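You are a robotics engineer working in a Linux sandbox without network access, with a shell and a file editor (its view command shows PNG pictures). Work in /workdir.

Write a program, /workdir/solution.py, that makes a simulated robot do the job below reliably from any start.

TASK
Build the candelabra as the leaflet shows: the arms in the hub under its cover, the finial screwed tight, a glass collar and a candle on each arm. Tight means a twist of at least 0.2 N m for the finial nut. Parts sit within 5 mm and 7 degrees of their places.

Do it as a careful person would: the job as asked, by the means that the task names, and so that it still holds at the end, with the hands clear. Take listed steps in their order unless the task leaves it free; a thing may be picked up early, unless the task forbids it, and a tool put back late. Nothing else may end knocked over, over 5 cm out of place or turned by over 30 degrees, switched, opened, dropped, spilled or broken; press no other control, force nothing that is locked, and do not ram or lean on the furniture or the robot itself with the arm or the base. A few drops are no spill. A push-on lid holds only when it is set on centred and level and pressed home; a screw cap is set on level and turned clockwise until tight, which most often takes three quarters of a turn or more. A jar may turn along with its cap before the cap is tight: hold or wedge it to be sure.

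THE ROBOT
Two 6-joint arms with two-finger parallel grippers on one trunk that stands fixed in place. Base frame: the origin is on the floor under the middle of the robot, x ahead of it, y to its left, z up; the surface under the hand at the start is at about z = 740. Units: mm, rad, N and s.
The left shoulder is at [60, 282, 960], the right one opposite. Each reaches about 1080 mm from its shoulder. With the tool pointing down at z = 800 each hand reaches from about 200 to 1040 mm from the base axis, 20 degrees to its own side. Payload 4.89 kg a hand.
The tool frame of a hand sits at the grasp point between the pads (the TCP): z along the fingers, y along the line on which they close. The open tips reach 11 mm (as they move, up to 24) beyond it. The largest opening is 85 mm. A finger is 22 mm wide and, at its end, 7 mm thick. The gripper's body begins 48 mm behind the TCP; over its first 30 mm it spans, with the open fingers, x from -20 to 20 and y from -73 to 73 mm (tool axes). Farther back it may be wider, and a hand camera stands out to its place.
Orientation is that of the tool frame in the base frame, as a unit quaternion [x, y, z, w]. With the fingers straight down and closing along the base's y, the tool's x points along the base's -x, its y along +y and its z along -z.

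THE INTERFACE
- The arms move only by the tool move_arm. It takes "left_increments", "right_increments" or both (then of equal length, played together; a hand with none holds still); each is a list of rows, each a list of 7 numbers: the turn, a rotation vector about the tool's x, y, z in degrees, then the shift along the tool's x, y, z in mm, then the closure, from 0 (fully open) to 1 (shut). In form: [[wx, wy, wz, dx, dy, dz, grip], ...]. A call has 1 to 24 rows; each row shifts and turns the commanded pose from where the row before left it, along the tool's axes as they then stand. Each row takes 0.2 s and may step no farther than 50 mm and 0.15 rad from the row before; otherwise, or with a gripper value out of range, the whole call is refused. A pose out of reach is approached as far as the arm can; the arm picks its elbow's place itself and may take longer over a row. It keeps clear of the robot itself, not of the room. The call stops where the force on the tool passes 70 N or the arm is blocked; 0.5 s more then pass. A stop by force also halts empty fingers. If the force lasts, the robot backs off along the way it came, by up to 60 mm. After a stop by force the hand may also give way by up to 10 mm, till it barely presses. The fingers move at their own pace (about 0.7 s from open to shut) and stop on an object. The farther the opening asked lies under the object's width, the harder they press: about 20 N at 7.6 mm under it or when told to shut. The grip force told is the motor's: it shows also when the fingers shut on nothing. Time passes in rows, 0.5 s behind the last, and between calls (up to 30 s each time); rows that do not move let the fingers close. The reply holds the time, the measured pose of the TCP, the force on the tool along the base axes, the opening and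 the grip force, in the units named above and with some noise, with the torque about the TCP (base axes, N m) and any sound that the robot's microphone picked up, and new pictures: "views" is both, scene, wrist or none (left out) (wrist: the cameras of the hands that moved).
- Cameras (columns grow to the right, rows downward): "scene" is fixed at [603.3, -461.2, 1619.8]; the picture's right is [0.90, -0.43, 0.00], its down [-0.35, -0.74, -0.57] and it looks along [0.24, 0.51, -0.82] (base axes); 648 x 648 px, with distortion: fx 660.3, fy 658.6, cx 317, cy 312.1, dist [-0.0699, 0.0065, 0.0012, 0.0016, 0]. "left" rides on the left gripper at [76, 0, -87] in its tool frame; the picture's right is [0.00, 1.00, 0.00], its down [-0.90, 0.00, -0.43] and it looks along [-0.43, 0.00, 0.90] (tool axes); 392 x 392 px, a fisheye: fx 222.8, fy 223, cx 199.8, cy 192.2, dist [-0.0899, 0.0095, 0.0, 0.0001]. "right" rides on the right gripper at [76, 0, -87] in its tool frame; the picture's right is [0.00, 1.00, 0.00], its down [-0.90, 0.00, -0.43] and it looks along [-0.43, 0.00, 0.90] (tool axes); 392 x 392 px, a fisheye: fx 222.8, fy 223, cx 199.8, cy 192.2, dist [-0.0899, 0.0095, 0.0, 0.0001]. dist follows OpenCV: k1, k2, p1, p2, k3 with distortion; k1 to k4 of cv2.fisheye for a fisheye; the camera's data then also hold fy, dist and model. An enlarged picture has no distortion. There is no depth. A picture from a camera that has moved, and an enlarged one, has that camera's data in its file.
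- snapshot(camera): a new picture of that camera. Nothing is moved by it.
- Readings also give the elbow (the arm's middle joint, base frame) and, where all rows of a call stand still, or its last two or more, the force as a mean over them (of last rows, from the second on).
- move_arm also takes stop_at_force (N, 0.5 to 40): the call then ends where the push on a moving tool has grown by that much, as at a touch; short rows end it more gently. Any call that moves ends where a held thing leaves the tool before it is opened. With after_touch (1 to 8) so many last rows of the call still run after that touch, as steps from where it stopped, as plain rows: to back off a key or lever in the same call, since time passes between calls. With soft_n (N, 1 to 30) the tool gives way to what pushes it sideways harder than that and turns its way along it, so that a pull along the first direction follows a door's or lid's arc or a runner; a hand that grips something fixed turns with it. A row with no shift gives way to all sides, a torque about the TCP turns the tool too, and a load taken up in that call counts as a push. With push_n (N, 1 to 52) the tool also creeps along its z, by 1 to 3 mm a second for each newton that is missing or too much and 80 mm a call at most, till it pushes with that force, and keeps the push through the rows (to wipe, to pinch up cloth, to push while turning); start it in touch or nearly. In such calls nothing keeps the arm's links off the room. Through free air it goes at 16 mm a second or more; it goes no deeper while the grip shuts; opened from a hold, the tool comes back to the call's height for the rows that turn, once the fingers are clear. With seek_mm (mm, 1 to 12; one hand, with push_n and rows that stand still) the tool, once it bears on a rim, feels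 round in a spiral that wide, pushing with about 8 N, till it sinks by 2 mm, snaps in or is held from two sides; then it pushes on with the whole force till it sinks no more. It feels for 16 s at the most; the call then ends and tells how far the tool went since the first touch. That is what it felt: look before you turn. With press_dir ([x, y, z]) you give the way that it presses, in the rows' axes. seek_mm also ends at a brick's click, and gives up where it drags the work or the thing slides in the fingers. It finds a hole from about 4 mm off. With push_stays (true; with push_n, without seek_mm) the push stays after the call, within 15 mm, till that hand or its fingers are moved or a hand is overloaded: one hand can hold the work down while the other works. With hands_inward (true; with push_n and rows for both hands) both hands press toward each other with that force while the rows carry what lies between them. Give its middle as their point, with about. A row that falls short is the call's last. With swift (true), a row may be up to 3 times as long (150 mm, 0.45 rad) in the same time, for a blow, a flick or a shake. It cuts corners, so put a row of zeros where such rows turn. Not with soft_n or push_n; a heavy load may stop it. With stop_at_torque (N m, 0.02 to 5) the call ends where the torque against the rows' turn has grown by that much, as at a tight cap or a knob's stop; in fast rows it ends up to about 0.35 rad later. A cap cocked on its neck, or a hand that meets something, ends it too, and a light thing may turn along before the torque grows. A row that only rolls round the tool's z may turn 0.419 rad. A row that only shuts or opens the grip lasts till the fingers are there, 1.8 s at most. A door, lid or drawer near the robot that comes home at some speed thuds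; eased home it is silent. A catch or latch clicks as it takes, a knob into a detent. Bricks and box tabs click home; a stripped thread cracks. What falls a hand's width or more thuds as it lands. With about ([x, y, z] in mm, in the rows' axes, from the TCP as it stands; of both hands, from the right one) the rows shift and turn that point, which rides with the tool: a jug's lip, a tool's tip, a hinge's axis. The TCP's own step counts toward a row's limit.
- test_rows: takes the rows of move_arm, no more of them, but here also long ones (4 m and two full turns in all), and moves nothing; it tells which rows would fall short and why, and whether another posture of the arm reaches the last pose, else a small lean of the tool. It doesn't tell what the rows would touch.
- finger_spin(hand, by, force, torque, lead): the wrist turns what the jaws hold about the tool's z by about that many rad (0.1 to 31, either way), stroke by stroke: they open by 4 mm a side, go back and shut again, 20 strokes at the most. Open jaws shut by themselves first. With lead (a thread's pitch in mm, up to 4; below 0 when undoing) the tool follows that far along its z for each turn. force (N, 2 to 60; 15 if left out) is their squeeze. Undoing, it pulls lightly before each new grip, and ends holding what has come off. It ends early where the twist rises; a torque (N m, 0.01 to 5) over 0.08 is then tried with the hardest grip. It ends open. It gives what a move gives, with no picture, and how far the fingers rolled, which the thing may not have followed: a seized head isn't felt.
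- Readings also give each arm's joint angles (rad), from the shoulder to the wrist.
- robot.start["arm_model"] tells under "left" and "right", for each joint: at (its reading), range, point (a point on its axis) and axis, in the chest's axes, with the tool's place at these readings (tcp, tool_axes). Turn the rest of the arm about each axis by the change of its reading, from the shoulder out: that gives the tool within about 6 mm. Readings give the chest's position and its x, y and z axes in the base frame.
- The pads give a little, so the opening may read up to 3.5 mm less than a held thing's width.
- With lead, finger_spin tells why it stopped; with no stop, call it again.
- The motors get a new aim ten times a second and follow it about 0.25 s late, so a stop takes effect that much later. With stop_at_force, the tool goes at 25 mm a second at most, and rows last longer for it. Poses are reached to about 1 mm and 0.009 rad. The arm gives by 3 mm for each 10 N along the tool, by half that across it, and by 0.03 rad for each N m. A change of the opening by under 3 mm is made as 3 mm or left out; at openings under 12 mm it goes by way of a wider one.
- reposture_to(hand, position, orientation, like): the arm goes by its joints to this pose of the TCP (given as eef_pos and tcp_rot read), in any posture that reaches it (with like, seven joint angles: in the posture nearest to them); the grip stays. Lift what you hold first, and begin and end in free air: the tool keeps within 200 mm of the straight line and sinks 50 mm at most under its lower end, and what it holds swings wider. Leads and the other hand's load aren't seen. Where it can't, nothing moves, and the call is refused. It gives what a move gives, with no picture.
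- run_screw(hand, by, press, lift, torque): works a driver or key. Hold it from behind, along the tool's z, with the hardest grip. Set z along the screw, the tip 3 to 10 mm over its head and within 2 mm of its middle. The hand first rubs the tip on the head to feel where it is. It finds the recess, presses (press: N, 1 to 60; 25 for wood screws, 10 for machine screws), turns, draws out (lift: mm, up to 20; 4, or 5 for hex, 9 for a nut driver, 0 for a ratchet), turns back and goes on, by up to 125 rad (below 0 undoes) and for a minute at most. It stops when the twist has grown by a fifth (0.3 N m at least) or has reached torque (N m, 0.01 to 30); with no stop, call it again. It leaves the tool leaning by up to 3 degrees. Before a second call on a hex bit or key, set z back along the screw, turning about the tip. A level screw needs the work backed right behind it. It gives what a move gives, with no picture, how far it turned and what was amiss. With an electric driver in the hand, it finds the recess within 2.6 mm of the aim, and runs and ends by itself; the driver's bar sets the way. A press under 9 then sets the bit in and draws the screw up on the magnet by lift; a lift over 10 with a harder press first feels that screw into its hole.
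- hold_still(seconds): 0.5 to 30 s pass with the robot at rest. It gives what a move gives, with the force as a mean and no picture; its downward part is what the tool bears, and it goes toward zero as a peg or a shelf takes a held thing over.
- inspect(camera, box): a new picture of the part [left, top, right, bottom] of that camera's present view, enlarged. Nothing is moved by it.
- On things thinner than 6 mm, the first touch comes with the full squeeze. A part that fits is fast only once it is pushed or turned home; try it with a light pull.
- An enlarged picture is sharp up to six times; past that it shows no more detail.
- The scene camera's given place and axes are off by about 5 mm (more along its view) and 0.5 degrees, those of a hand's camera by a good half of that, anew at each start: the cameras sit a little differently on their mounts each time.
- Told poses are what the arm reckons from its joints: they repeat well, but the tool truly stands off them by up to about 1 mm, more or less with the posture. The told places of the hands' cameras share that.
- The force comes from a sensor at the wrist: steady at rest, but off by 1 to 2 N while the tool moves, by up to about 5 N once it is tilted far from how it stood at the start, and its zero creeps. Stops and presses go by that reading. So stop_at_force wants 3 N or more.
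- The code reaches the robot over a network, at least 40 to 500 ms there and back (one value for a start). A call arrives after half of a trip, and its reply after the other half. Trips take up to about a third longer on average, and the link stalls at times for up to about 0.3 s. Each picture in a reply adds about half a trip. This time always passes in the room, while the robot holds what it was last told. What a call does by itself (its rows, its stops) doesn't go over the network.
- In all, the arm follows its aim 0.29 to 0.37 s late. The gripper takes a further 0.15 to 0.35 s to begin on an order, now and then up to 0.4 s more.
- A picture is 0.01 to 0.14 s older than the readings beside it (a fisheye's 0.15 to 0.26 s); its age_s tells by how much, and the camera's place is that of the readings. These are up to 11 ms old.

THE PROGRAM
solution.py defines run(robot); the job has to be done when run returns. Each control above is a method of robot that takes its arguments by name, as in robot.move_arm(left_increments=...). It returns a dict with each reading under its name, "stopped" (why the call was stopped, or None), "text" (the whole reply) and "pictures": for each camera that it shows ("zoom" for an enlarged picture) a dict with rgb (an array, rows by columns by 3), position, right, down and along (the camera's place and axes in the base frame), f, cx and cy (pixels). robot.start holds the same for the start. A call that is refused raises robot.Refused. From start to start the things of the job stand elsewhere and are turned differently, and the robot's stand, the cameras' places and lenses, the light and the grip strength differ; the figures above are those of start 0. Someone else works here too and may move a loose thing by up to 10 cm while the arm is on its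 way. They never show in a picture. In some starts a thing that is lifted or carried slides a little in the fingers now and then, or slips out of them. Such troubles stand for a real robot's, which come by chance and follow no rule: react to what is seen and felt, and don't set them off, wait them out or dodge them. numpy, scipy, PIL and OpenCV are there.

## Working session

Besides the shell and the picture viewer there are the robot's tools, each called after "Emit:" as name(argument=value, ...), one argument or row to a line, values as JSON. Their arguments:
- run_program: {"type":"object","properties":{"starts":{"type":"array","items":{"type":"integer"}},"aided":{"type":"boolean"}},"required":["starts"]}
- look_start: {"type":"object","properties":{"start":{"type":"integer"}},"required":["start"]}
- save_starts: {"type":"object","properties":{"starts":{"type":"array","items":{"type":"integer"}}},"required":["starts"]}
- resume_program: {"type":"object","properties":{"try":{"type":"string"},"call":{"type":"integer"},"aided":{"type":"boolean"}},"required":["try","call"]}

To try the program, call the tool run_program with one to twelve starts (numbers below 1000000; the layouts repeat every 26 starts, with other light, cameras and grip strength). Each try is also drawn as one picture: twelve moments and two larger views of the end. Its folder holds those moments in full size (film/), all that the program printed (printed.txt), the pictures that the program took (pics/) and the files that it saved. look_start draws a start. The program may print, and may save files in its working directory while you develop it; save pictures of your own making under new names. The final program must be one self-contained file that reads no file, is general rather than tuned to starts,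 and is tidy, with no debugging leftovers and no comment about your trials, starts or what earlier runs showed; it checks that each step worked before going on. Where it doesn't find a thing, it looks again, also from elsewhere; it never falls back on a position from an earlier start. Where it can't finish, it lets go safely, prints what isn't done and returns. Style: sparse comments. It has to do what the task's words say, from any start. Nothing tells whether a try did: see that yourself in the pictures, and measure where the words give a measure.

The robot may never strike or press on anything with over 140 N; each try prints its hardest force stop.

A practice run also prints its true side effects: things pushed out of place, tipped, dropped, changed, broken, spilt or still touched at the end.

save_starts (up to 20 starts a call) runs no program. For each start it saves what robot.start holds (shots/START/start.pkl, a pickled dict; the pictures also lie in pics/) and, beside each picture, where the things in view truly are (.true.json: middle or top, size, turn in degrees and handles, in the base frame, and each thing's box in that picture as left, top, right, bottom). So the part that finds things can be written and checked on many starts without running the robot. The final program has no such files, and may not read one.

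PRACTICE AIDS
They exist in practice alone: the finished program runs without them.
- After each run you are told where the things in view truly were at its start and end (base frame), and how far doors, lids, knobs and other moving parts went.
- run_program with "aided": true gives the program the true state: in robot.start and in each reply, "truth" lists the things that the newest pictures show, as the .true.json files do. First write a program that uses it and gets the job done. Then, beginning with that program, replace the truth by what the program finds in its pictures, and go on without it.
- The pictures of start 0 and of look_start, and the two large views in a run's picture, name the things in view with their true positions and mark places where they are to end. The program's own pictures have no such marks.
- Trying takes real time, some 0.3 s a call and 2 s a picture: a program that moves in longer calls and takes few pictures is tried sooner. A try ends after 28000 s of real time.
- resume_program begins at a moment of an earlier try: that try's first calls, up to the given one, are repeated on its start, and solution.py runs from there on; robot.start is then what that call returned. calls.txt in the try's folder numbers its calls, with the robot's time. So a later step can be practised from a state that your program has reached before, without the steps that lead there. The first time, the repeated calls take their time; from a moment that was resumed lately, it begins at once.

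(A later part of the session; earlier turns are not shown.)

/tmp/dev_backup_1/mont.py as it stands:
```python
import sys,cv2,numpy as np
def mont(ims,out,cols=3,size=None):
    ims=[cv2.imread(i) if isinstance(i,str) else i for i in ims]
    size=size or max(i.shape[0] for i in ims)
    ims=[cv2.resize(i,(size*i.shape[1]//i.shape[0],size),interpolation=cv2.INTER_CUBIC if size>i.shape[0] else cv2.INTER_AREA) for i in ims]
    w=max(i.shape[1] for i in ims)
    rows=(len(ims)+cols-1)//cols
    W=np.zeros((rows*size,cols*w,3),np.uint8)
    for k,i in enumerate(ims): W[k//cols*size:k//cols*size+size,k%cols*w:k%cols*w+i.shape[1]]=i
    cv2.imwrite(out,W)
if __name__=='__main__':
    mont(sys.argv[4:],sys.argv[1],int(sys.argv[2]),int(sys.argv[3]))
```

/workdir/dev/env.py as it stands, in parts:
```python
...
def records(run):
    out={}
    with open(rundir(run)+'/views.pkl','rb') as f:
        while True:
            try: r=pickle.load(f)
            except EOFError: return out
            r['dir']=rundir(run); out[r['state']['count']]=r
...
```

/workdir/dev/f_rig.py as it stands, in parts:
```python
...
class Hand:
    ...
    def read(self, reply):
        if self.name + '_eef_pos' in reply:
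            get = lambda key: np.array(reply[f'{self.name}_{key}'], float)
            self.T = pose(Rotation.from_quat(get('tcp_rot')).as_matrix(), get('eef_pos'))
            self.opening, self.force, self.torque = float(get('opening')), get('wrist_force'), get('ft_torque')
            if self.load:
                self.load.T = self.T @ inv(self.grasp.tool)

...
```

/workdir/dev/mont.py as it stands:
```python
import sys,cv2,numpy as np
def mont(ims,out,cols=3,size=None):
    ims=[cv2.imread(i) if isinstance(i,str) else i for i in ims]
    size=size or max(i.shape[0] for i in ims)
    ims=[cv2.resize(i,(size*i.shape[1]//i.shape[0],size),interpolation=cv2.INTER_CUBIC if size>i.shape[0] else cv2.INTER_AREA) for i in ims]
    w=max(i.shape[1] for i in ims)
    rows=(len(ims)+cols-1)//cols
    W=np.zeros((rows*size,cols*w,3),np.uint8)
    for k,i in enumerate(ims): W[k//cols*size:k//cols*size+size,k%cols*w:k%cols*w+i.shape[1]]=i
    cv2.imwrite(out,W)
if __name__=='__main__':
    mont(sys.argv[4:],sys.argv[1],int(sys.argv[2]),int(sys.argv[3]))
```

Emit:
run_program(
  starts=[7,9,27,29],
  aided=true,
)

```text
start 7: the program ran to its end; ended at 3329 s after 1773 calls; force stops 0; side effects: none; picture: runs/026_start7/film.png
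truly, at the start (base frame, mm): candelabra foot middle [861.0, 119.0, 821.0], turned 76.0 degrees; glass bead middle [752.0, 287.0, 771.0], turned -98.0 degrees; hub cover middle [678.0, -85.0, 759.0], turned 114.0 degrees; arm hub middle [841.0, 321.0, 769.0], turned -146.0 degrees; candelabra arm middle [689.0, 492.0, 777.0], turned -27.0 degrees; glass collar middle [694.0, -234.0, 758.0], turned 85.0 degrees; short candle middle [877.0, -71.0, 795.0], turned -89.0 degrees; candelabra arm middle [809.0, 453.0, 784.0], turned -90.0 degrees; glass collar middle [787.0, -138.0, 758.0], turned -168.0 degrees; short candle middle [879.0, -146.0, 795.0], turned -89.0 degrees; candelabra arm middle [914.0, 469.0, 777.0], turned -153.0 degrees; glass collar middle [787.0, -256.0, 758.0], turned -175.0 degrees; short candle middle [880.0, -221.0, 795.0], turned -89.0 degrees; finial nut middle [955.0, -88.0, 753.0], turned 164.0 degrees; parts board middle [809.0, 401.0, 754.0], turned -90.0 degrees; parts board middle [794.0, -148.0, 752.0], turned -89.0 degrees
truly, at the end (base frame, mm): candelabra foot middle [685.0, 109.0, 821.0], turned 63.0 degrees; glass bead middle [685.0, 109.0, 803.0], turned -113.0 degrees; hub cover middle [678.0, -85.0, 759.0], turned 114.0 degrees; arm hub middle [685.0, 109.0, 847.0], turned -160.0 degrees; candelabra arm middle [689.0, 492.0, 777.0], turned -27.0 degrees; glass collar middle [694.0, -234.0, 758.0], turned 85.0 degrees; short candle middle [877.0, -71.0, 795.0], turned -89.0 degrees; candelabra arm middle [809.0, 453.0, 784.0], turned -90.0 degrees; glass collar middle [787.0, -138.0, 758.0], turned -168.0 degrees; short candle middle [879.0, -146.0, 795.0], turned -89.0 degrees; candelabra arm middle [914.0, 469.0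, 777.0], turned -153.0 degrees; glass collar middle [787.0, -256.0, 758.0], turned -175.0 degrees; short candle middle [880.0, -221.0, 795.0], turned -89.0 degrees; finial nut middle [955.0, -88.0, 753.0], turned 164.0 degrees; parts board middle [809.0, 401.0, 754.0], turned -90.0 degrees
Trying again, as forced confirm bead.
Trying again, as forced confirm hub.
Trying again, as the hub was not found again.
Trying again, as the hub was not found again.
Trying again, as the hub was not found again.
Trying again, as the hub was not found again.
Trying again, as the hub was not found again.
Trying again, as the hub was not found again.
Trying again, as the hub was not found again.
Trying again, as the hub was not found again.
Trying again, as the hub was not found again.
GAVE UP 2 the hub was not found again

start 9: the program ran to its end; ended at 3232 s after 1818 calls; force stops 0; side effects: none; picture: runs/026_start9/film.png
truly, at the start (base frame, mm): candelabra foot middle [861.0, 139.0, 821.0], turned -123.0 degrees; glass bead middle [789.0, 336.0, 771.0], turned -148.0 degrees; hub cover middle [669.0, -174.0, 759.0], turned 177.0 degrees; arm hub middle [912.0, 354.0, 769.0], turned -145.0 degrees; candelabra arm middle [611.0, 343.0, 749.0], turned -35.0 degrees; glass collar middle [770.0, -95.0, 758.0], turned -78.0 degrees; short candle middle [855.0, -87.0, 795.0], turned -78.0 degrees; candelabra arm middle [810.0, 477.0, 784.0], turned -94.0 degrees; glass collar middle [788.0, -178.0, 758.0], turned -78.0 degrees; short candle middle [871.0, -160.0, 795.0], turned -78.0 degrees; candelabra arm middle [976.0, 473.0, 771.0], turned -137.0 degrees; glass collar middle [806.0, -261.0, 758.0], turned -78.0 degrees; short candle middle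 [887.0, -234.0, 795.0], turned -78.0 degrees; finial nut middle [731.0, -288.0, 761.0], turned -124.0 degrees; parts board middle [806.0, 426.0, 754.0], turned -94.0 degrees; parts board middle [788.0, -178.0, 752.0], turned -78.0 degrees
truly, at the end (base frame, mm): candelabra foot middle [688.0, 100.0, 821.0], turned -124.0 degrees; glass bead middle [688.0, 100.0, 803.0], turned -163.0 degrees; hub cover middle [669.0, -174.0, 759.0], turned 177.0 degrees; arm hub middle [688.0, 100.0, 847.0], turned -163.0 degrees; candelabra arm middle [611.0, 343.0, 749.0], turned -35.0 degrees; glass collar middle [770.0, -95.0, 758.0], turned -78.0 degrees; short candle middle [855.0, -87.0, 795.0], turned -78.0 degrees; candelabra arm middle [810.0, 477.0, 784.0], turned -94.0 degrees; glass collar middle [788.0, -178.0, 758.0], turned -78.0 degrees; short candle middle [871.0, -160.0, 795.0], turned -78.0 degrees; candelabra arm middle [976.0, 473.0, 771.0], turned -137.0 degrees; glass collar middle [806.0, -261.0, 758.0], turned -78.0 degrees; short candle middle [887.0, -234.0, 795.0], turned -78.0 degrees; finial nut middle [731.0, -288.0, 761.0], turned -124.0 degrees; parts board middle [806.0, 426.0, 754.0], turned -94.0 degrees
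Trying again, as forced confirm bead.
Trying again, as forced confirm hub.
Trying again, as the hub was not found again.
Trying again, as the hub was not found again.
Trying again, as the hub was not found again.
Trying again, as the hub was not found again.
Trying again, as the hub was not found again.
Trying again, as the hub was not found again.
Trying again, as the hub was not found again.
Trying again, as the hub was not found again.
Trying again, as the hub was not found again.
GAVE UP 2 the hub was not found again

start 27: the program ran to its end; ended at 1503 s after 663 calls; force stops 0; side effects: none; picture: runs/026_start27/film.png
truly, at the start (base frame, mm): candelabra foot middle [886.0, 91.0, 821.0], turned 177.0 degrees; glass bead middle [653.0, 580.0, 763.0], turned -90.0 degrees; hub cover middle [732.0, -266.0, 759.0], turned 47.0 degrees; arm hub middle [650.0, 285.0, 765.0], turned -71.0 degrees; candelabra arm middle [669.0, 447.0, 756.0], turned -126.0 degrees; glass collar middle [964.0, -273.0, 750.0], turned -117.0 degrees; short candle middle [895.0, -80.0, 795.0], turned -90.0 degrees; candelabra arm middle [796.0, 454.0, 784.0], turned -90.0 degrees; glass collar middle [819.0, -139.0, 758.0], turned 47.0 degrees; short candle middle [895.0, -155.0, 795.0], turned -90.0 degrees; candelabra arm middle [913.0, 307.0, 777.0], turned 84.0 degrees; glass collar middle [810.0, -240.0, 758.0], turned -90.0 degrees; short candle middle [895.0, -230.0, 795.0], turned -90.0 degrees; finial nut middle [832.0, -64.0, 761.0], turned -126.0 degrees; parts board middle [810.0, -155.0, 752.0], turned -90.0 degrees; parts board middle [795.0, 403.0, 754.0], turned -90.0 degrees
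truly, at the end (base frame, mm): candelabra foot middle [687.0, 71.0, 821.0], turned 177.0 degrees; glass bead middle [687.0, 71.0, 803.0], turned -147.0 degrees; hub cover middle [686.0, 71.0, 878.0], turned 78.0 degrees; arm hub middle [687.0, 71.0, 847.0], turned -91.0 degrees; candelabra arm middle [653.0, 14.0, 861.0], turned -121.0 degrees; glass collar middle [635.0, -14.0, 874.0], turned -104.0 degrees; short candle middle [635.0, -15.0, 917.0], turned -108.0 degrees; candelabra arm middle [753.0, 70.0, 861.0], turned -1.0 degrees; glass collar middle [639.0, 158.0, 874.0], turned 76.0 degrees; short candle middle [788.0, 69.0, 917.0], turned -127.0 degrees; candelabra arm middle [655.0, 128.0, 861.0], turned 119.0 degrees; glass collar middle [787.0, 69.0, 874.0], turned -76.0 degrees; short candle middle [637.0, 159.0, 917.0], turned -60.0 degrees; finial nut middle [687.0, 71.0, 910.0], turned 5.0 degrees; parts board middle [795.0, 403.0, 754.0], turned -90.0 degrees
Trying again, as forced confirm bead.
Trying again, as forced confirm hub.
Trying again, as forced confirm arm.
Trying again, as forced confirm cover.
Trying again, as forced confirm finial.
Trying again, as the finial jammed high on its thread.
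Trying again, as forced confirm finial.
Trying again, as forced confirm collar.
Trying again, as forced confirm candle.
BUILT 14 1344s

start 29: the program ran to its end; ended at 2449 s after 1080 calls; force stops 0; side effects: cand candle0 is still touched; cand candle2 is still touched; picture: runs/026_start29/film.png
truly, at the start (base frame, mm): candelabra foot middle [881.0, 223.0, 821.0], turned -162.0 degrees; glass bead middle [654.0, 409.0, 764.0], turned -73.0 degrees; hub cover middle [702.0, -6.0, 759.0], turned -130.0 degrees; arm hub middle [852.0, 380.0, 766.0], turned 29.0 degrees; candelabra arm middle [688.0, 624.0, 756.0], turned -138.0 degrees; glass collar middle [713.0, -176.0, 758.0], turned -8.0 degrees; short candle middle [892.0, 7.0, 795.0], turned -94.0 degrees; candelabra arm middle [828.0, 552.0, 783.0], turned 47.0 degrees; glass collar middle [827.0, -57.0, 758.0], turned -23.0 degrees; short candle middle [887.0, -68.0, 795.0], turned -94.0 degrees; candelabra arm middle [891.0, 505.0, 761.0], turned -38.0 degrees; glass collar middle [797.0, -147.0, 758.0], turned -94.0 degrees; short candle middle [882.0, -143.0, 795.0], turned -94.0 degrees; finial nut middle [848.0, 48.0, 761.0], turned 28.0 degrees; parts board middle [828.0, 517.0, 754.0], turned -99.0 degrees; parts board middle [802.0, -63.0, 752.0], turned -94.0 degrees
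truly, at the end (base frame, mm): candelabra foot middle [781.0, 193.0, 821.0], turned -78.0 degrees; glass bead middle [781.0, 194.0, 803.0], turned -154.0 degrees; hub cover middle [782.0, 194.0, 878.0], turned -16.0 degrees; arm hub middle [781.0, 194.0, 847.0], turned 117.0 degrees; candelabra arm middle [722.0, 164.0, 861.0], turned -153.0 degrees; glass collar middle [795.0, 291.0, 875.0], turned -168.0 degrees; short candle middle [785.0, 295.0, 944.0], turned -66.0 degrees; candelabra arm middle [790.0, 259.0, 861.0], turned 81.0 degrees; glass collar middle [865.0, 140.0, 874.0], turned 82.0 degrees; short candle middle [866.0, 140.0, 917.0], turned -21.0 degrees; candelabra arm middle [837.0, 158.0, 861.0], turned -33.0 degrees; glass collar middle [691.0, 150.0, 874.0], turned 92.0 degrees; short candle middle [799.0, 292.0, 919.0], turned 4.0 degrees; finial nut middle [781.0, 193.0, 910.0], turned 114.0 degrees; parts board middle [802.0, -63.0, 752.0], turned -94.0 degrees; parts board middle [828.0, 517.0, 754.0], turned -99.0 degrees
Trying again, as the bead slipped out of the fingers.
Trying again, as forced confirm bead.
Trying again, as forced confirm hub.
Trying again, as forced confirm arm.
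Trying again, as forced confirm cover.
Trying again, as forced confirm finial.
Trying again, as the finial jammed high on its thread.
Trying again, as forced confirm finial.
Trying again, as the finial was not found again.
Trying again, as the collar slipped out of the fingers.
Trying again, as forced confirm collar.
Trying again, as the collar does not seem to sit in its place.
Trying again, as forced confirm candle.
Trying again, as the left arm did not get there: None.
Trying again, as the arm was not where it had been.
Trying again, as the arm was not where it had been.
Trying again, as the arm was not where it had been.
halted at 12 2222s
```

```bash
cd /workdir; grep -v CHECKPOINT runs/026_start29/log.txt | awk '$1>=440' | grep -v "aligned\|truth\|lowered\|gripped\|recheck" | cut -c1-150 | sed 's/  */ /g' | head -150
```

```text
 440 834s tracked foot True [-0.17 -0.28 0.04] [0.00 0.00 -0.00] 0.44
 443 891s spin 4.23 forced torque [690.70 201.30 922.30] 40.70
 446 960s TROUBLE the finial jammed high on its thread
 453 967s work [690.65 201.08 821.01] [0.01 0.00 -0.00] 0.35
 453 967s tracked arm True [0.26 0.03 -0.02] [0.43 -0.15 0.06] 0.36
 453 967s tracked arm True [-0.55 -0.01 -0.03] [-0.00 -0.02 -0.74] 0.32
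 453 967s tracked arm True [-0.29 -0.23 0.07] [-0.06 0.02 -0.16] 0.24
 459 973s examined on finial [0.12 0.35 7.74] 0.01 0.30
 463 977s tracked foot True [0.10 0.56 -0.04] [0.00 -0.00 0.00] 0.40
 466 1038s spin 3.71 None [691.40 201.30 921.20] 40.30
 468 1107s spin 0.58 None [691.30 201.30 918.10] 40.30
 470 1175s spin -0.93 None [691.10 201.30 916.70] 39.70
 472 1216s spin -1.54 the twist at the wrist rose to the torque asked for [690.20 201.30 916.10] 40.70
 476 1219s confirm finial [0.63 -0.30 0.14] [-0.32 0.25 0.00] 0.28
 476 1219s TROUBLE forced confirm finial
 483 1225s work [691.41 201.13 821.05] [0.01 -0.01 -1.05] 0.36
 483 1226s tracked arm True [-0.05 -0.02 0.14] [0.08 -0.19 -0.02] 0.35
 483 1226s tracked arm True [0.11 -0.21 0.05] [0.16 -0.35 0.57] 0.35
 483 1226s tracked arm True [0.05 0.23 -0.04] [-0.12 -0.16 -0.07] 0.33
 489 1232s examined on finial [-0.45 0.22 -0.09] 0.01 0.23
 498 1242s found finial [603.49 274.54 756.75] 0.06
 504 1250s examined finial (([602.59 274.62 761.77], 122.32, 0.06), ([599.06 237.55 754.28], 117.40, 0.05), ([599.48 262.28 754.88], 120.29, 0.04))
 504 1251s found finial [598.55 192.11 755.36] 0.06
 510 1262s examined finial ()
 510 1262s found finial [622.68 252.34 760.19] 0.05
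 516 1271s examined finial (([618.98 266.79 755.96], 86.02, 0.06))
 516 1271s found finial [650.33 157.56 760.26] 0.05
 522 1279s examined finial ()
 522 1280s found finial [766.20 325.73 755.72] 0.05
 528 1289s examined finial ()
 559 1321s found finial [728.38 645.93 747.06] 0.10
 565 1331s examined finial ()
 565 1332s found finial [599.89 240.63 755.13] 0.08
 571 1341s examined finial (([599.46 231.72 755.93], 76.74, 0.08))
 571 1343s found finial [907.91 596.26 768.64] 0.11
 577 1353s examined finial (([919.61 615.13 764.68], 63.63, 0.11), ([914.49 596.97 770.94], 75.12, 0.11))
 577 1355s found finial [761.46 640.05 754.13] 0.18
 583 1364s examined finial (([757.69 629.07 758.94], 126.14, 0.09), ([752.12 632.68 757.27], 73.89, 0.14))
 586 1370s examined finial (([746.07 630.59 762.84], 70.14, 0.10))
 586 1372s found finial [832.83 617.29 765.06] 0.17
 592 1382s examined finial ()
 622 1414s found finial [923.56 616.15 752.53] 0.20
 628 1426s examined finial (([928.94 610.47 749.39], 122.56, 0.08), ([919.63 600.36 759.83], 103.70, 0.10), ([918.68 613.67 754.56], 79.20, 0.09))
 628 1428s found finial [843.92 627.89 751.44] 0.18
 634 1437s examined finial (([841.31 628.73 763.82], 70.64, 0.11))
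 634 1439s found finial [619.34 252.86 757.71] 0.10
 640 1448s examined finial (([607.20 243.73 758.23], 106.60, 0.08), ([616.42 254.44 754.60], 71.65, 0.08), ([607.27 215.26 760.63], 84.39, 0.06))
 640 1451s found finial [670.30 -145.70 754.69] 0.09
 647 1462s examined finial (([664.34 -154.45 748.30], 98.37, 0.07), ([675.40 -155.17 752.46], 74.58, 0.08), ([679.14 -139.71 760.36], 82.35, 0.05))
 647 1464s found finial [735.16 645.06 746.54] 0.08
 654 1475s examined finial ()
 654 1475s TROUBLE the finial was not found again
 660 1482s work [689.22 202.26 820.95] [-0.00 0.00 0.85] 0.28
 660 1483s tracked arm True [-0.08 0.13 0.28] [-0.00 -0.35 0.10] 0.35
 660 1483s tracked arm True [0.11 -0.03 0.01] [-0.10 0.32 0.13] 0.28
 660 1483s tracked arm True [1.89 -1.93 0.19] [-0.03 0.26 1.33] 0.29
 666 1490s examined on finial [-0.33 0.02 -0.06] 0.01 0.27
 670 1494s tracked foot True [-0.39 -0.18 0.05] [0.00 0.00 0.00] 0.44
 673 1536s spin -0.87 the twist at the wrist rose to the torque asked for [689.00 202.60 916.10] 39.70
 677 1539s confirm finial [0.53 0.15 0.16] [0.06 0.10 -0.00] 0.36
 684 1548s work [689.36 202.12 820.90] [0.00 -0.01 -0.44] 0.35
 684 1548s tracked arm True [0.13 -0.03 -0.09] [-0.32 0.18 0.35] 0.35
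 684 1548s tracked arm True [-0.19 -0.06 0.32] [0.37 -0.09 -0.14] 0.33
 684 1548s tracked arm True [-0.33 0.46 -0.21] [0.17 -0.18 0.76] 0.30
 691 1557s examined collar (([712.90 -176.30 758.31], 0.00, 0.66), ([712.90 -176.30 758.31], 0.00, 0.66), ([681.09 -154.05 777.53], 84.65, 0.12))
 691 1558s take collar left (58, 0.00, (8, 345)) 84 15.00 15.00
 699 1569s set on collar left [787.03 178.68 864.73] 76 14.68
 700 1571s TROUBLE the collar slipped out of the fingers
 711 1587s found collar [718.68 -182.37 757.07] 0.31
 717 1594s examined collar (([718.90 -182.19 757.05], 26.69, 0.57), ([718.90 -182.19 757.05], 26.68, 0.57), ([719.58 -181.82 760.53], 39.22, 0.12))
 717 1594s take collar right (58, 0.00, (8, 330)) 84 9.40 30.00
 724 1602s set on collar right [787.03 178.68 864.73] 76 28.51
 727 1608s load collar False 0.25 0.63 [-0.08 -0.34 -0.06]
 732 1615s tracked arm True [-0.80 0.11 0.44] [0.09 -0.48 -0.14] 0.37
 732 1615s tracked arm True [0.02 0.00 -0.05] [0.06 0.07 0.06] 0.37
 733 1618s measured collar 0.54 [0.17 -0.31 -0.58] [-0.09 -4.03 0.04]
 738 1624s tracked arm True [0.31 0.43 -0.80] [-0.11 0.77 -0.09] 0.39
 738 1625s tracked arm True [-0.08 0.04 0.12] [-0.09 -0.21 0.05] 0.41
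 738 1625s measured collar 0.59 [0.07 0.37 0.15] [-0.19 0.26 0.09]
 744 1636s confirm collar [1.01 -0.12 0.09] [-0.14 -0.68 -0.00] 0.53
 744 1636s TROUBLE forced confirm collar
 751 1644s work [689.33 202.24 820.56] [-0.00 -0.01 0.04] 0.37
 751 1644s tracked arm True [0.55 -0.58 0.16] [0.14 -0.19 0.63] 0.34
 751 1644s tracked arm True [0.20 0.37 -0.30] [-0.26 -0.17 0.32] 0.40
 751 1645s tracked arm True [-0.23 -0.14 -0.07] [-0.29 -0.35 0.32] 0.33
 757 1653s examined on collar [-0.06 -0.12 0.02] 0.02 0.50
 765 1663s examined collar (([796.92 -147.31 758.58], 0.01, 0.59), ([796.94 -147.31 758.58], 0.01, 0.59), ([796.44 -149.35 758.65], 159.23, 0.08))
 765 1663s take collar left (58, 0.00, (8, 345)) 84 14.99 15.00
 773 1674s set on collar left [661.61 298.24 863.89] 76 15.28
 776 1679s load collar True 0.62 0.64 [-0.04 0.16 -0.01]
 777 1680s tracked arm True [0.36 -0.85 0.13] [0.04 0.01 -0.82] 0.45
 783 1690s confirm collar [-0.20 0.12 -0.08] [0.57 -0.02 0.01] 0.58
 790 1698s examined collar (([826.98 -57.08 758.09], 0.01, 0.57), ([826.98 -57.08 758.09], 0.01, 0.57), ([827.06 -57.17 756.40], 169.11, 0.09))
 790 1698s take collar right (58, 0.00, (8, 0)) 84 0.01 0.00
 797 1707s set on collar right [623.00 127.88 864.03] 76 2.35
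 800 1710s load collar True 0.59 0.60 [-0.16 0.36 -0.11]
 801 1711s tracked arm True [1.35 1.27 0.09] [-0.03 0.04 0.31] 0.45
 807 1722s confirm collar [-0.49 -0.15 2.82] [2.78 -8.39 0.46] 0.34
 807 1722s TROUBLE the collar does not seem to sit in its place
 815 1731s work [689.26 202.56 821.02] [0.00 -0.01 0.24] 0.35
 815 1731s tracked arm True [-0.00 0.02 0.09] [-0.17 -0.09 -0.66] 0.36
 815 1732s tracked arm True [-0.44 0.63 0.19] [0.23 -0.20 0.35] 0.29
 815 1732s tracked arm True [-1.34 -0.72 -0.08] [0.13 -0.08 -0.63] 0.39
 821 1739s examined on collar [0.19 0.15 -0.02] 0.06 0.45
 829 1750s examined candle (([882.67 -143.29 795.38], 0.02, 0.43), ([882.67 -143.29 795.38], 0.02, 0.43), ([882.70 -143.27 795.40], 0.02, 0.43))
 829 1750s take candle right (18, 0.00, (12, 330)) 44 29.98 30.00
 837 1760s set on candle right [787.12 179.49 870.13] 36 28.95
 840 1765s load candle False 0.24 0.42 [-0.20 -0.14 -0.13]
 844 1770s tracked arm True [-0.29 -0.43 -0.09] [-0.02 0.12 0.09] 0.35
 844 1771s tracked arm True [0.01 0.01 0.01] [-0.01 0.02 -0.02] 0.35
 845 1772s measured candle 0.48 [0.15 -0.74 -0.89] [-1.20 -0.01 0.68]
 850 1778s tracked arm True [-0.30 0.06 -0.13] [0.08 0.21 0.11] 0.41
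 850 1778s tracked arm True [-0.04 0.01 0.01] [0.04 0.05 -0.00] 0.41
 850 1779s measured candle 0.48 [0.67 0.16 0.32] [0.34 -0.31 -0.19]
 856 1789s confirm candle [0.15 -0.09 0.42] [-1.06 0.54 0.05] 0.33
 856 1789s TROUBLE forced confirm candle
 863 1800s work [689.05 202.10 821.33] [-0.01 -0.00 -0.01] 0.37
 863 1800s tracked arm True [0.02 0.74 -0.36] [0.03 0.37 -0.08] 0.32
 863 1800s tracked arm True [-0.14 -0.26 0.05] [-0.02 0.05 -0.07] 0.30
 863 1800s tracked arm True [-0.04 0.29 0.03] [-0.10 -0.13 0.11] 0.35
 869 1808s examined on candle [1.86 -0.38 0.81] 0.02 0.23
 878 1820s found candle [651.82 115.46 796.23] 0.12
 884 1831s examined candle (([617.13 98.32 788.81], 10.31, 0.09))
 884 1832s found candle [640.48 89.95 788.34] 0.09
 890 1840s examined candle ()
 890 1841s found candle [881.27 -141.93 793.19] 0.08
 898 1854s examined candle ()
 898 1855s found candle [724.62 65.33 757.20] 0.08
 905 1867s examined candle ()
 905 1867s found candle [677.03 107.56 798.32] 0.08
 911 1876s examined candle ()
 941 1910s found candle [748.45 626.25 797.25] 0.23
 947 1921s examined candle (([743.89 629.16 790.68], 13.84, 0.13))
 950 1928s examined candle ()
 950 1930s found candle [696.15 563.40 744.73] 0.15
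 956 1941s examined candle ()
 956 1943s found candle [745.76 228.24 790.17] 0.14
 961 1958s TROUBLE the left arm did not get there: None
 968 1972s examined candle (([887.40 -68.06 795.41], 0.01, 0.42), ([887.41 -68.03 795.43], 0.01, 0.42), ([887.41 -68.03 795.43], 0.01, 0.42))
 968 1972s take candle right (18, 0.00, (12, 330)) 44 30.00 30.00
 976 1982s set on candle right [786.43 179.46 869.43] 36 28.44
 979 1988s load candle False 0.25 0.41 [-0.63 0.95 -0.35]
 983 1993s tracked arm True [0.31 1.65 0.48] [-0.21 -0.50 0.74] 0.03
 989 2002s work [687.33 199.64 819.42] [-0.00 -0.00 -1.84] 0.02
1004 2054s work [780.77 192.22 821.40] [-0.00 -0.01 -0.62] 0.34
1004 2055s tracked arm True [-0.02 0.02 0.11] [0.08 -0.05 0.24] 0.29
1004 2055s tracked arm True [0.00 0.46 0.02] [-0.28 -0.18 0.08] 0.39
1004 2055s tracked arm True [0.85 0.85 0.05] [-0.30 0.12 0.50] 0.30
1004 2055s TROUBLE the arm was not where it had been
1004 2055s set on candle right [868.95 145.94 870.12] 36 28.85
```

View /workdir/runs/026_start29/film.png

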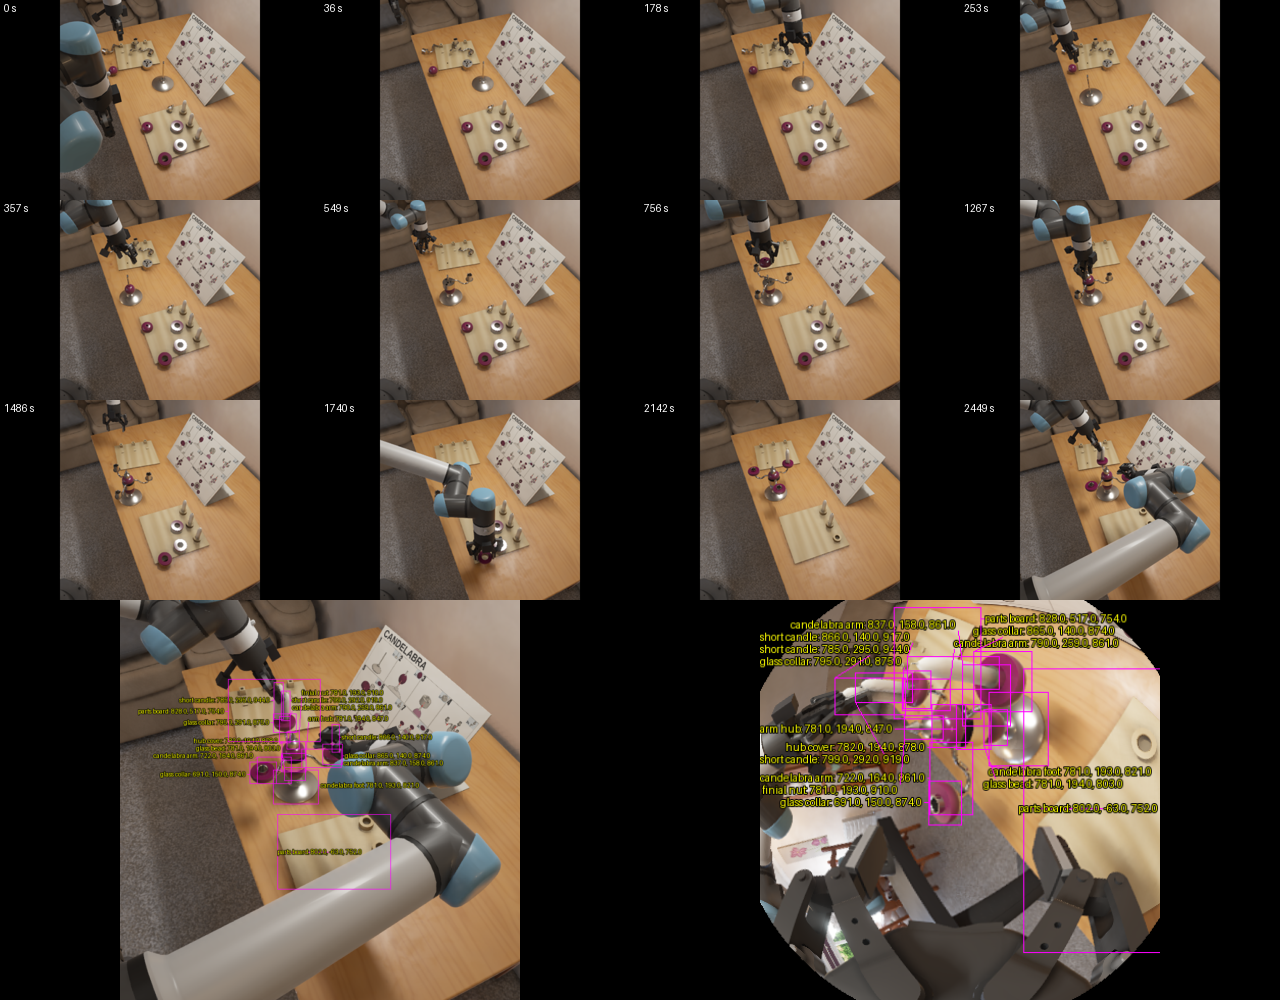

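```bash
cd /workdir; awk '$1>=950 && $1<=964' runs/026_start29/trace.txt | cut -c1-260; python3 - <<'E'
exec(open('/workdir/dev/env.py').read())
R=records('026_start29')
for c in sorted(R):
    if c>=860:
        f=[(t['centre'],t['yaw']) for t in R[c]['truth'] if 'foot' in t['name']]
        if f and f!=globals().get('last'): print(c,f); last=f
E
grep -v CHECKPOINT runs/026_start29/log.txt | awk '$1>=1004' | grep -v "aligned\|truth\|gripped\|recheck" | cut -c1-150 | sed 's/  */ /g' | head -60; grep "examined on" runs/026_start{7,9,27}/log.txt | cut -c1-120 | awk 'NR<3 || /start27/'
```

```text
950 t=2195.1 inspect {'camera': 'left'}   
951 t=2201.8 move_arm {'left_increments': 3} [713.4, 633.1, 854.1] [0.1, -0.2, -0.5] [-0.03, 0.05, -0.01] 85.3  left joints allow a turn about the tool's z of: [4.887, -1.047]
952 t=2203.0 hold_still {'seconds': 0.5}   
953 t=2203.0 inspect {'camera': 'left'}   
954 t=2206.7 move_arm {'left_increments': 12} [697.2, 551.7, 875.7] [0.6, 0.3, -2.2] [0.09, 0.07, 0.07] 85.3  left joints allow a turn about the tool's z of: [4.014, -1.92]
955 t=2207.9 hold_still {'seconds': 0.5}   
956 t=2207.9 inspect {'camera': 'left'}   
957 t=2214.1 move_arm {'left_increments': 7} [758.4, 281.6, 909.0] [-0.5, -1.4, 0.8] [0.14, 0.01, 0.09] 85.3  left joints allow a turn about the tool's z of: [3.665, -2.443]
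958 t=2215.3 hold_still {'seconds': 0.5}   
959 t=2215.3 inspect {'camera': 'left'}   
960 t=2219.6 move_arm {'left_increments': 15} [774.6, 341.3, 866.9] [2.1, 10.0, 13.5] [0.49, -0.4, 0.13] 81.9  left joints allow a turn about the tool's z of: [4.887, -1.047]
961 t=2221.3 hold_still {'seconds': 1.0}   
962 t=2227.3 move_arm {'left_increments': 21} [560.6, 469.1, 1074.4] [0.2, -0.5, -0.4] [0.04, 0.05, 0.03] 85.3  left joints allow a turn about the tool's z of: [2.618, -3.316]
963 t=2231.9 move_arm {'right_increments': 14} [878.8, -38.3, 925.2] [-0.4, -1.3, 0.4] [0.12, -0.02, 0.1] 84.8  right joints allow a turn about the tool's z of: [3.84, -2.094]
964 t=2233.1 hold_still {'seconds': 0.5}   
860 [([689.0, 203.0, 821.0], 180.0)]
902 [([690.0, 204.0, 821.0], 178.0)]
914 [([724.0, 219.0, 821.0], -142.0)]
965 [([781.0, 192.0, 821.0], -77.0)]
1052 [([781.0, 193.0, 821.0], -78.0)]
1004 2054s work [780.77 192.22 821.40] [-0.00 -0.01 -0.62] 0.34
1004 2055s tracked arm True [-0.02 0.02 0.11] [0.08 -0.05 0.24] 0.29
1004 2055s tracked arm True [0.00 0.46 0.02] [-0.28 -0.18 0.08] 0.39
1004 2055s tracked arm True [0.85 0.85 0.05] [-0.30 0.12 0.50] 0.30
1004 2055s TROUBLE the arm was not where it had been
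1004 2055s set on candle right [868.95 145.94 870.12] 36 28.85
1007 2060s load candle False 0.27 0.40 [-0.53 1.15 -0.28]
1011 2065s tracked arm True [-0.46 0.34 -0.29] [0.22 0.17 0.99] 0.37
1011 2066s tracked arm True [-0.01 -0.04 0.00] [0.09 -0.17 0.24] 0.39
1012 2067s measured candle 0.45 [-0.43 1.60 0.09] [0.84 -0.09 -0.48]
1017 2073s tracked arm True [-0.02 0.09 -0.11] [-0.01 0.06 -0.48] 0.40
1017 2074s tracked arm True [-0.01 -0.02 0.00] [-0.05 -0.06 0.20] 0.41
1017 2074s measured candle 0.51 [0.46 0.34 -0.01] [0.09 -0.35 -0.05]
1019 2081s lowered 0.62 [0.20 -0.70 2.90] [-0.13 -0.07 0.05]
1023 2084s confirm candle [0.18 -0.17 0.20] [-0.85 0.42 0.05] 0.32
1031 2097s examined candle (([891.52 6.79 795.56], 0.03, 0.41), ([891.49 6.76 795.54], 0.03, 0.40), ([891.49 6.77 795.56], 0.03, 0.40))
1031 2097s take candle left (18, 0.00, (12, 345)) 44 14.99 15.00
1039 2107s set on candle left [780.10 292.20 869.65] 36 15.24
1042 2113s load candle False 0.22 0.30 [-0.60 -0.07 -0.37]
1047 2130s tracked arm True [1.67 -0.62 0.04] [0.04 0.30 -2.54] 0.27
1047 2130s tracked arm True [0.01 -0.01 -0.02] [-0.03 0.11 -0.02] 0.27
1048 2133s measured candle 0.34 [-0.31 -0.26 0.01] [-0.34 -0.90 0.08]
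1053 2145s tracked arm True [3.47 -1.57 -0.85] [-0.95 -0.17 3.35] 0.07
1059 2163s work [780.94 192.56 821.12] [0.01 -0.00 -2.12] 0.23
1059 2163s tracked arm True [4.25 0.28 -0.48] [-0.56 -0.51 -1.73] 0.16
1059 2163s tracked arm True [0.86 -0.33 -0.63] [0.54 -0.54 0.76] 0.32
1059 2163s tracked arm True [0.33 0.00 0.02] [0.32 -0.20 -0.70] 0.21
1059 2163s TROUBLE the arm was not where it had been
1060 2169s set on candle left [787.17 291.72 869.42] 36 14.00
1063 2173s load candle False 0.16 0.35 [-1.04 0.19 -0.65]
1067 2185s tracked arm True [-0.79 0.71 -0.03] [-0.11 -0.41 1.11] 0.27
1067 2185s tracked arm True [0.01 -0.02 0.02] [-0.02 -0.02 0.10] 0.27
1068 2188s measured candle 0.35 [1.32 0.01 -0.59] [0.45 8.86 -0.21]
1073 2199s tracked arm True [3.13 -0.39 0.43] [0.48 -0.63 -0.46] 0.12
1080 2222s work [781.17 192.25 821.35] [0.00 0.00 -1.86] 0.24
1080 2222s tracked arm True [3.75 -0.07 0.36] [0.44 0.15 -3.55] 0.17
1080 2222s tracked arm True [-0.25 -0.72 0.56] [-0.53 0.43 0.43] 0.31
1080 2222s tracked arm True [-0.22 0.79 -0.37] [0.65 0.11 -0.49] 0.29
1080 2222s TROUBLE the arm was not where it had been
runs/026_start7/log.txt: 124   345s examined on bead [-0.65 0.85 0.75] 0.00 0.46
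runs/026_start7/log.txt: 162   391s examined on hub [-0.06 -0.00 0.87] 0.02 0.16
runs/026_start27/log.txt: 138   352s examined on bead [-0.07 -0.21 0.26] 0.02 0.50
runs/026_start27/log.txt: 175   393s examined on hub [0.51 -0.11 -0.09] 0.03 0.57
runs/026_start27/log.txt: 219   450s examined on arm [1.14 -0.52 -0.79] 3.39 0.34
runs/026_start27/log.txt: 334   636s examined on cover [-1.41 0.46 0.82] 0.01 0.45
runs/026_start27/log.txt: 386   721s examined on finial [-1.37 0.94 7.87] 0.01 0.30
runs/026_start27/log.txt: 409   857s examined on finial [-0.95 0.62 7.71] 0.01 0.27
runs/026_start27/log.txt: 437  1029s examined on finial [-1.07 0.59 0.17] 0.00 0.27
runs/026_start27/log.txt: 493  1118s examined on collar [0.70 0.34 -1.44] 0.04 0.52
runs/026_start27/log.txt: 587  1245s examined on candle [1.47 0.56 1.50] 0.05 0.25
```

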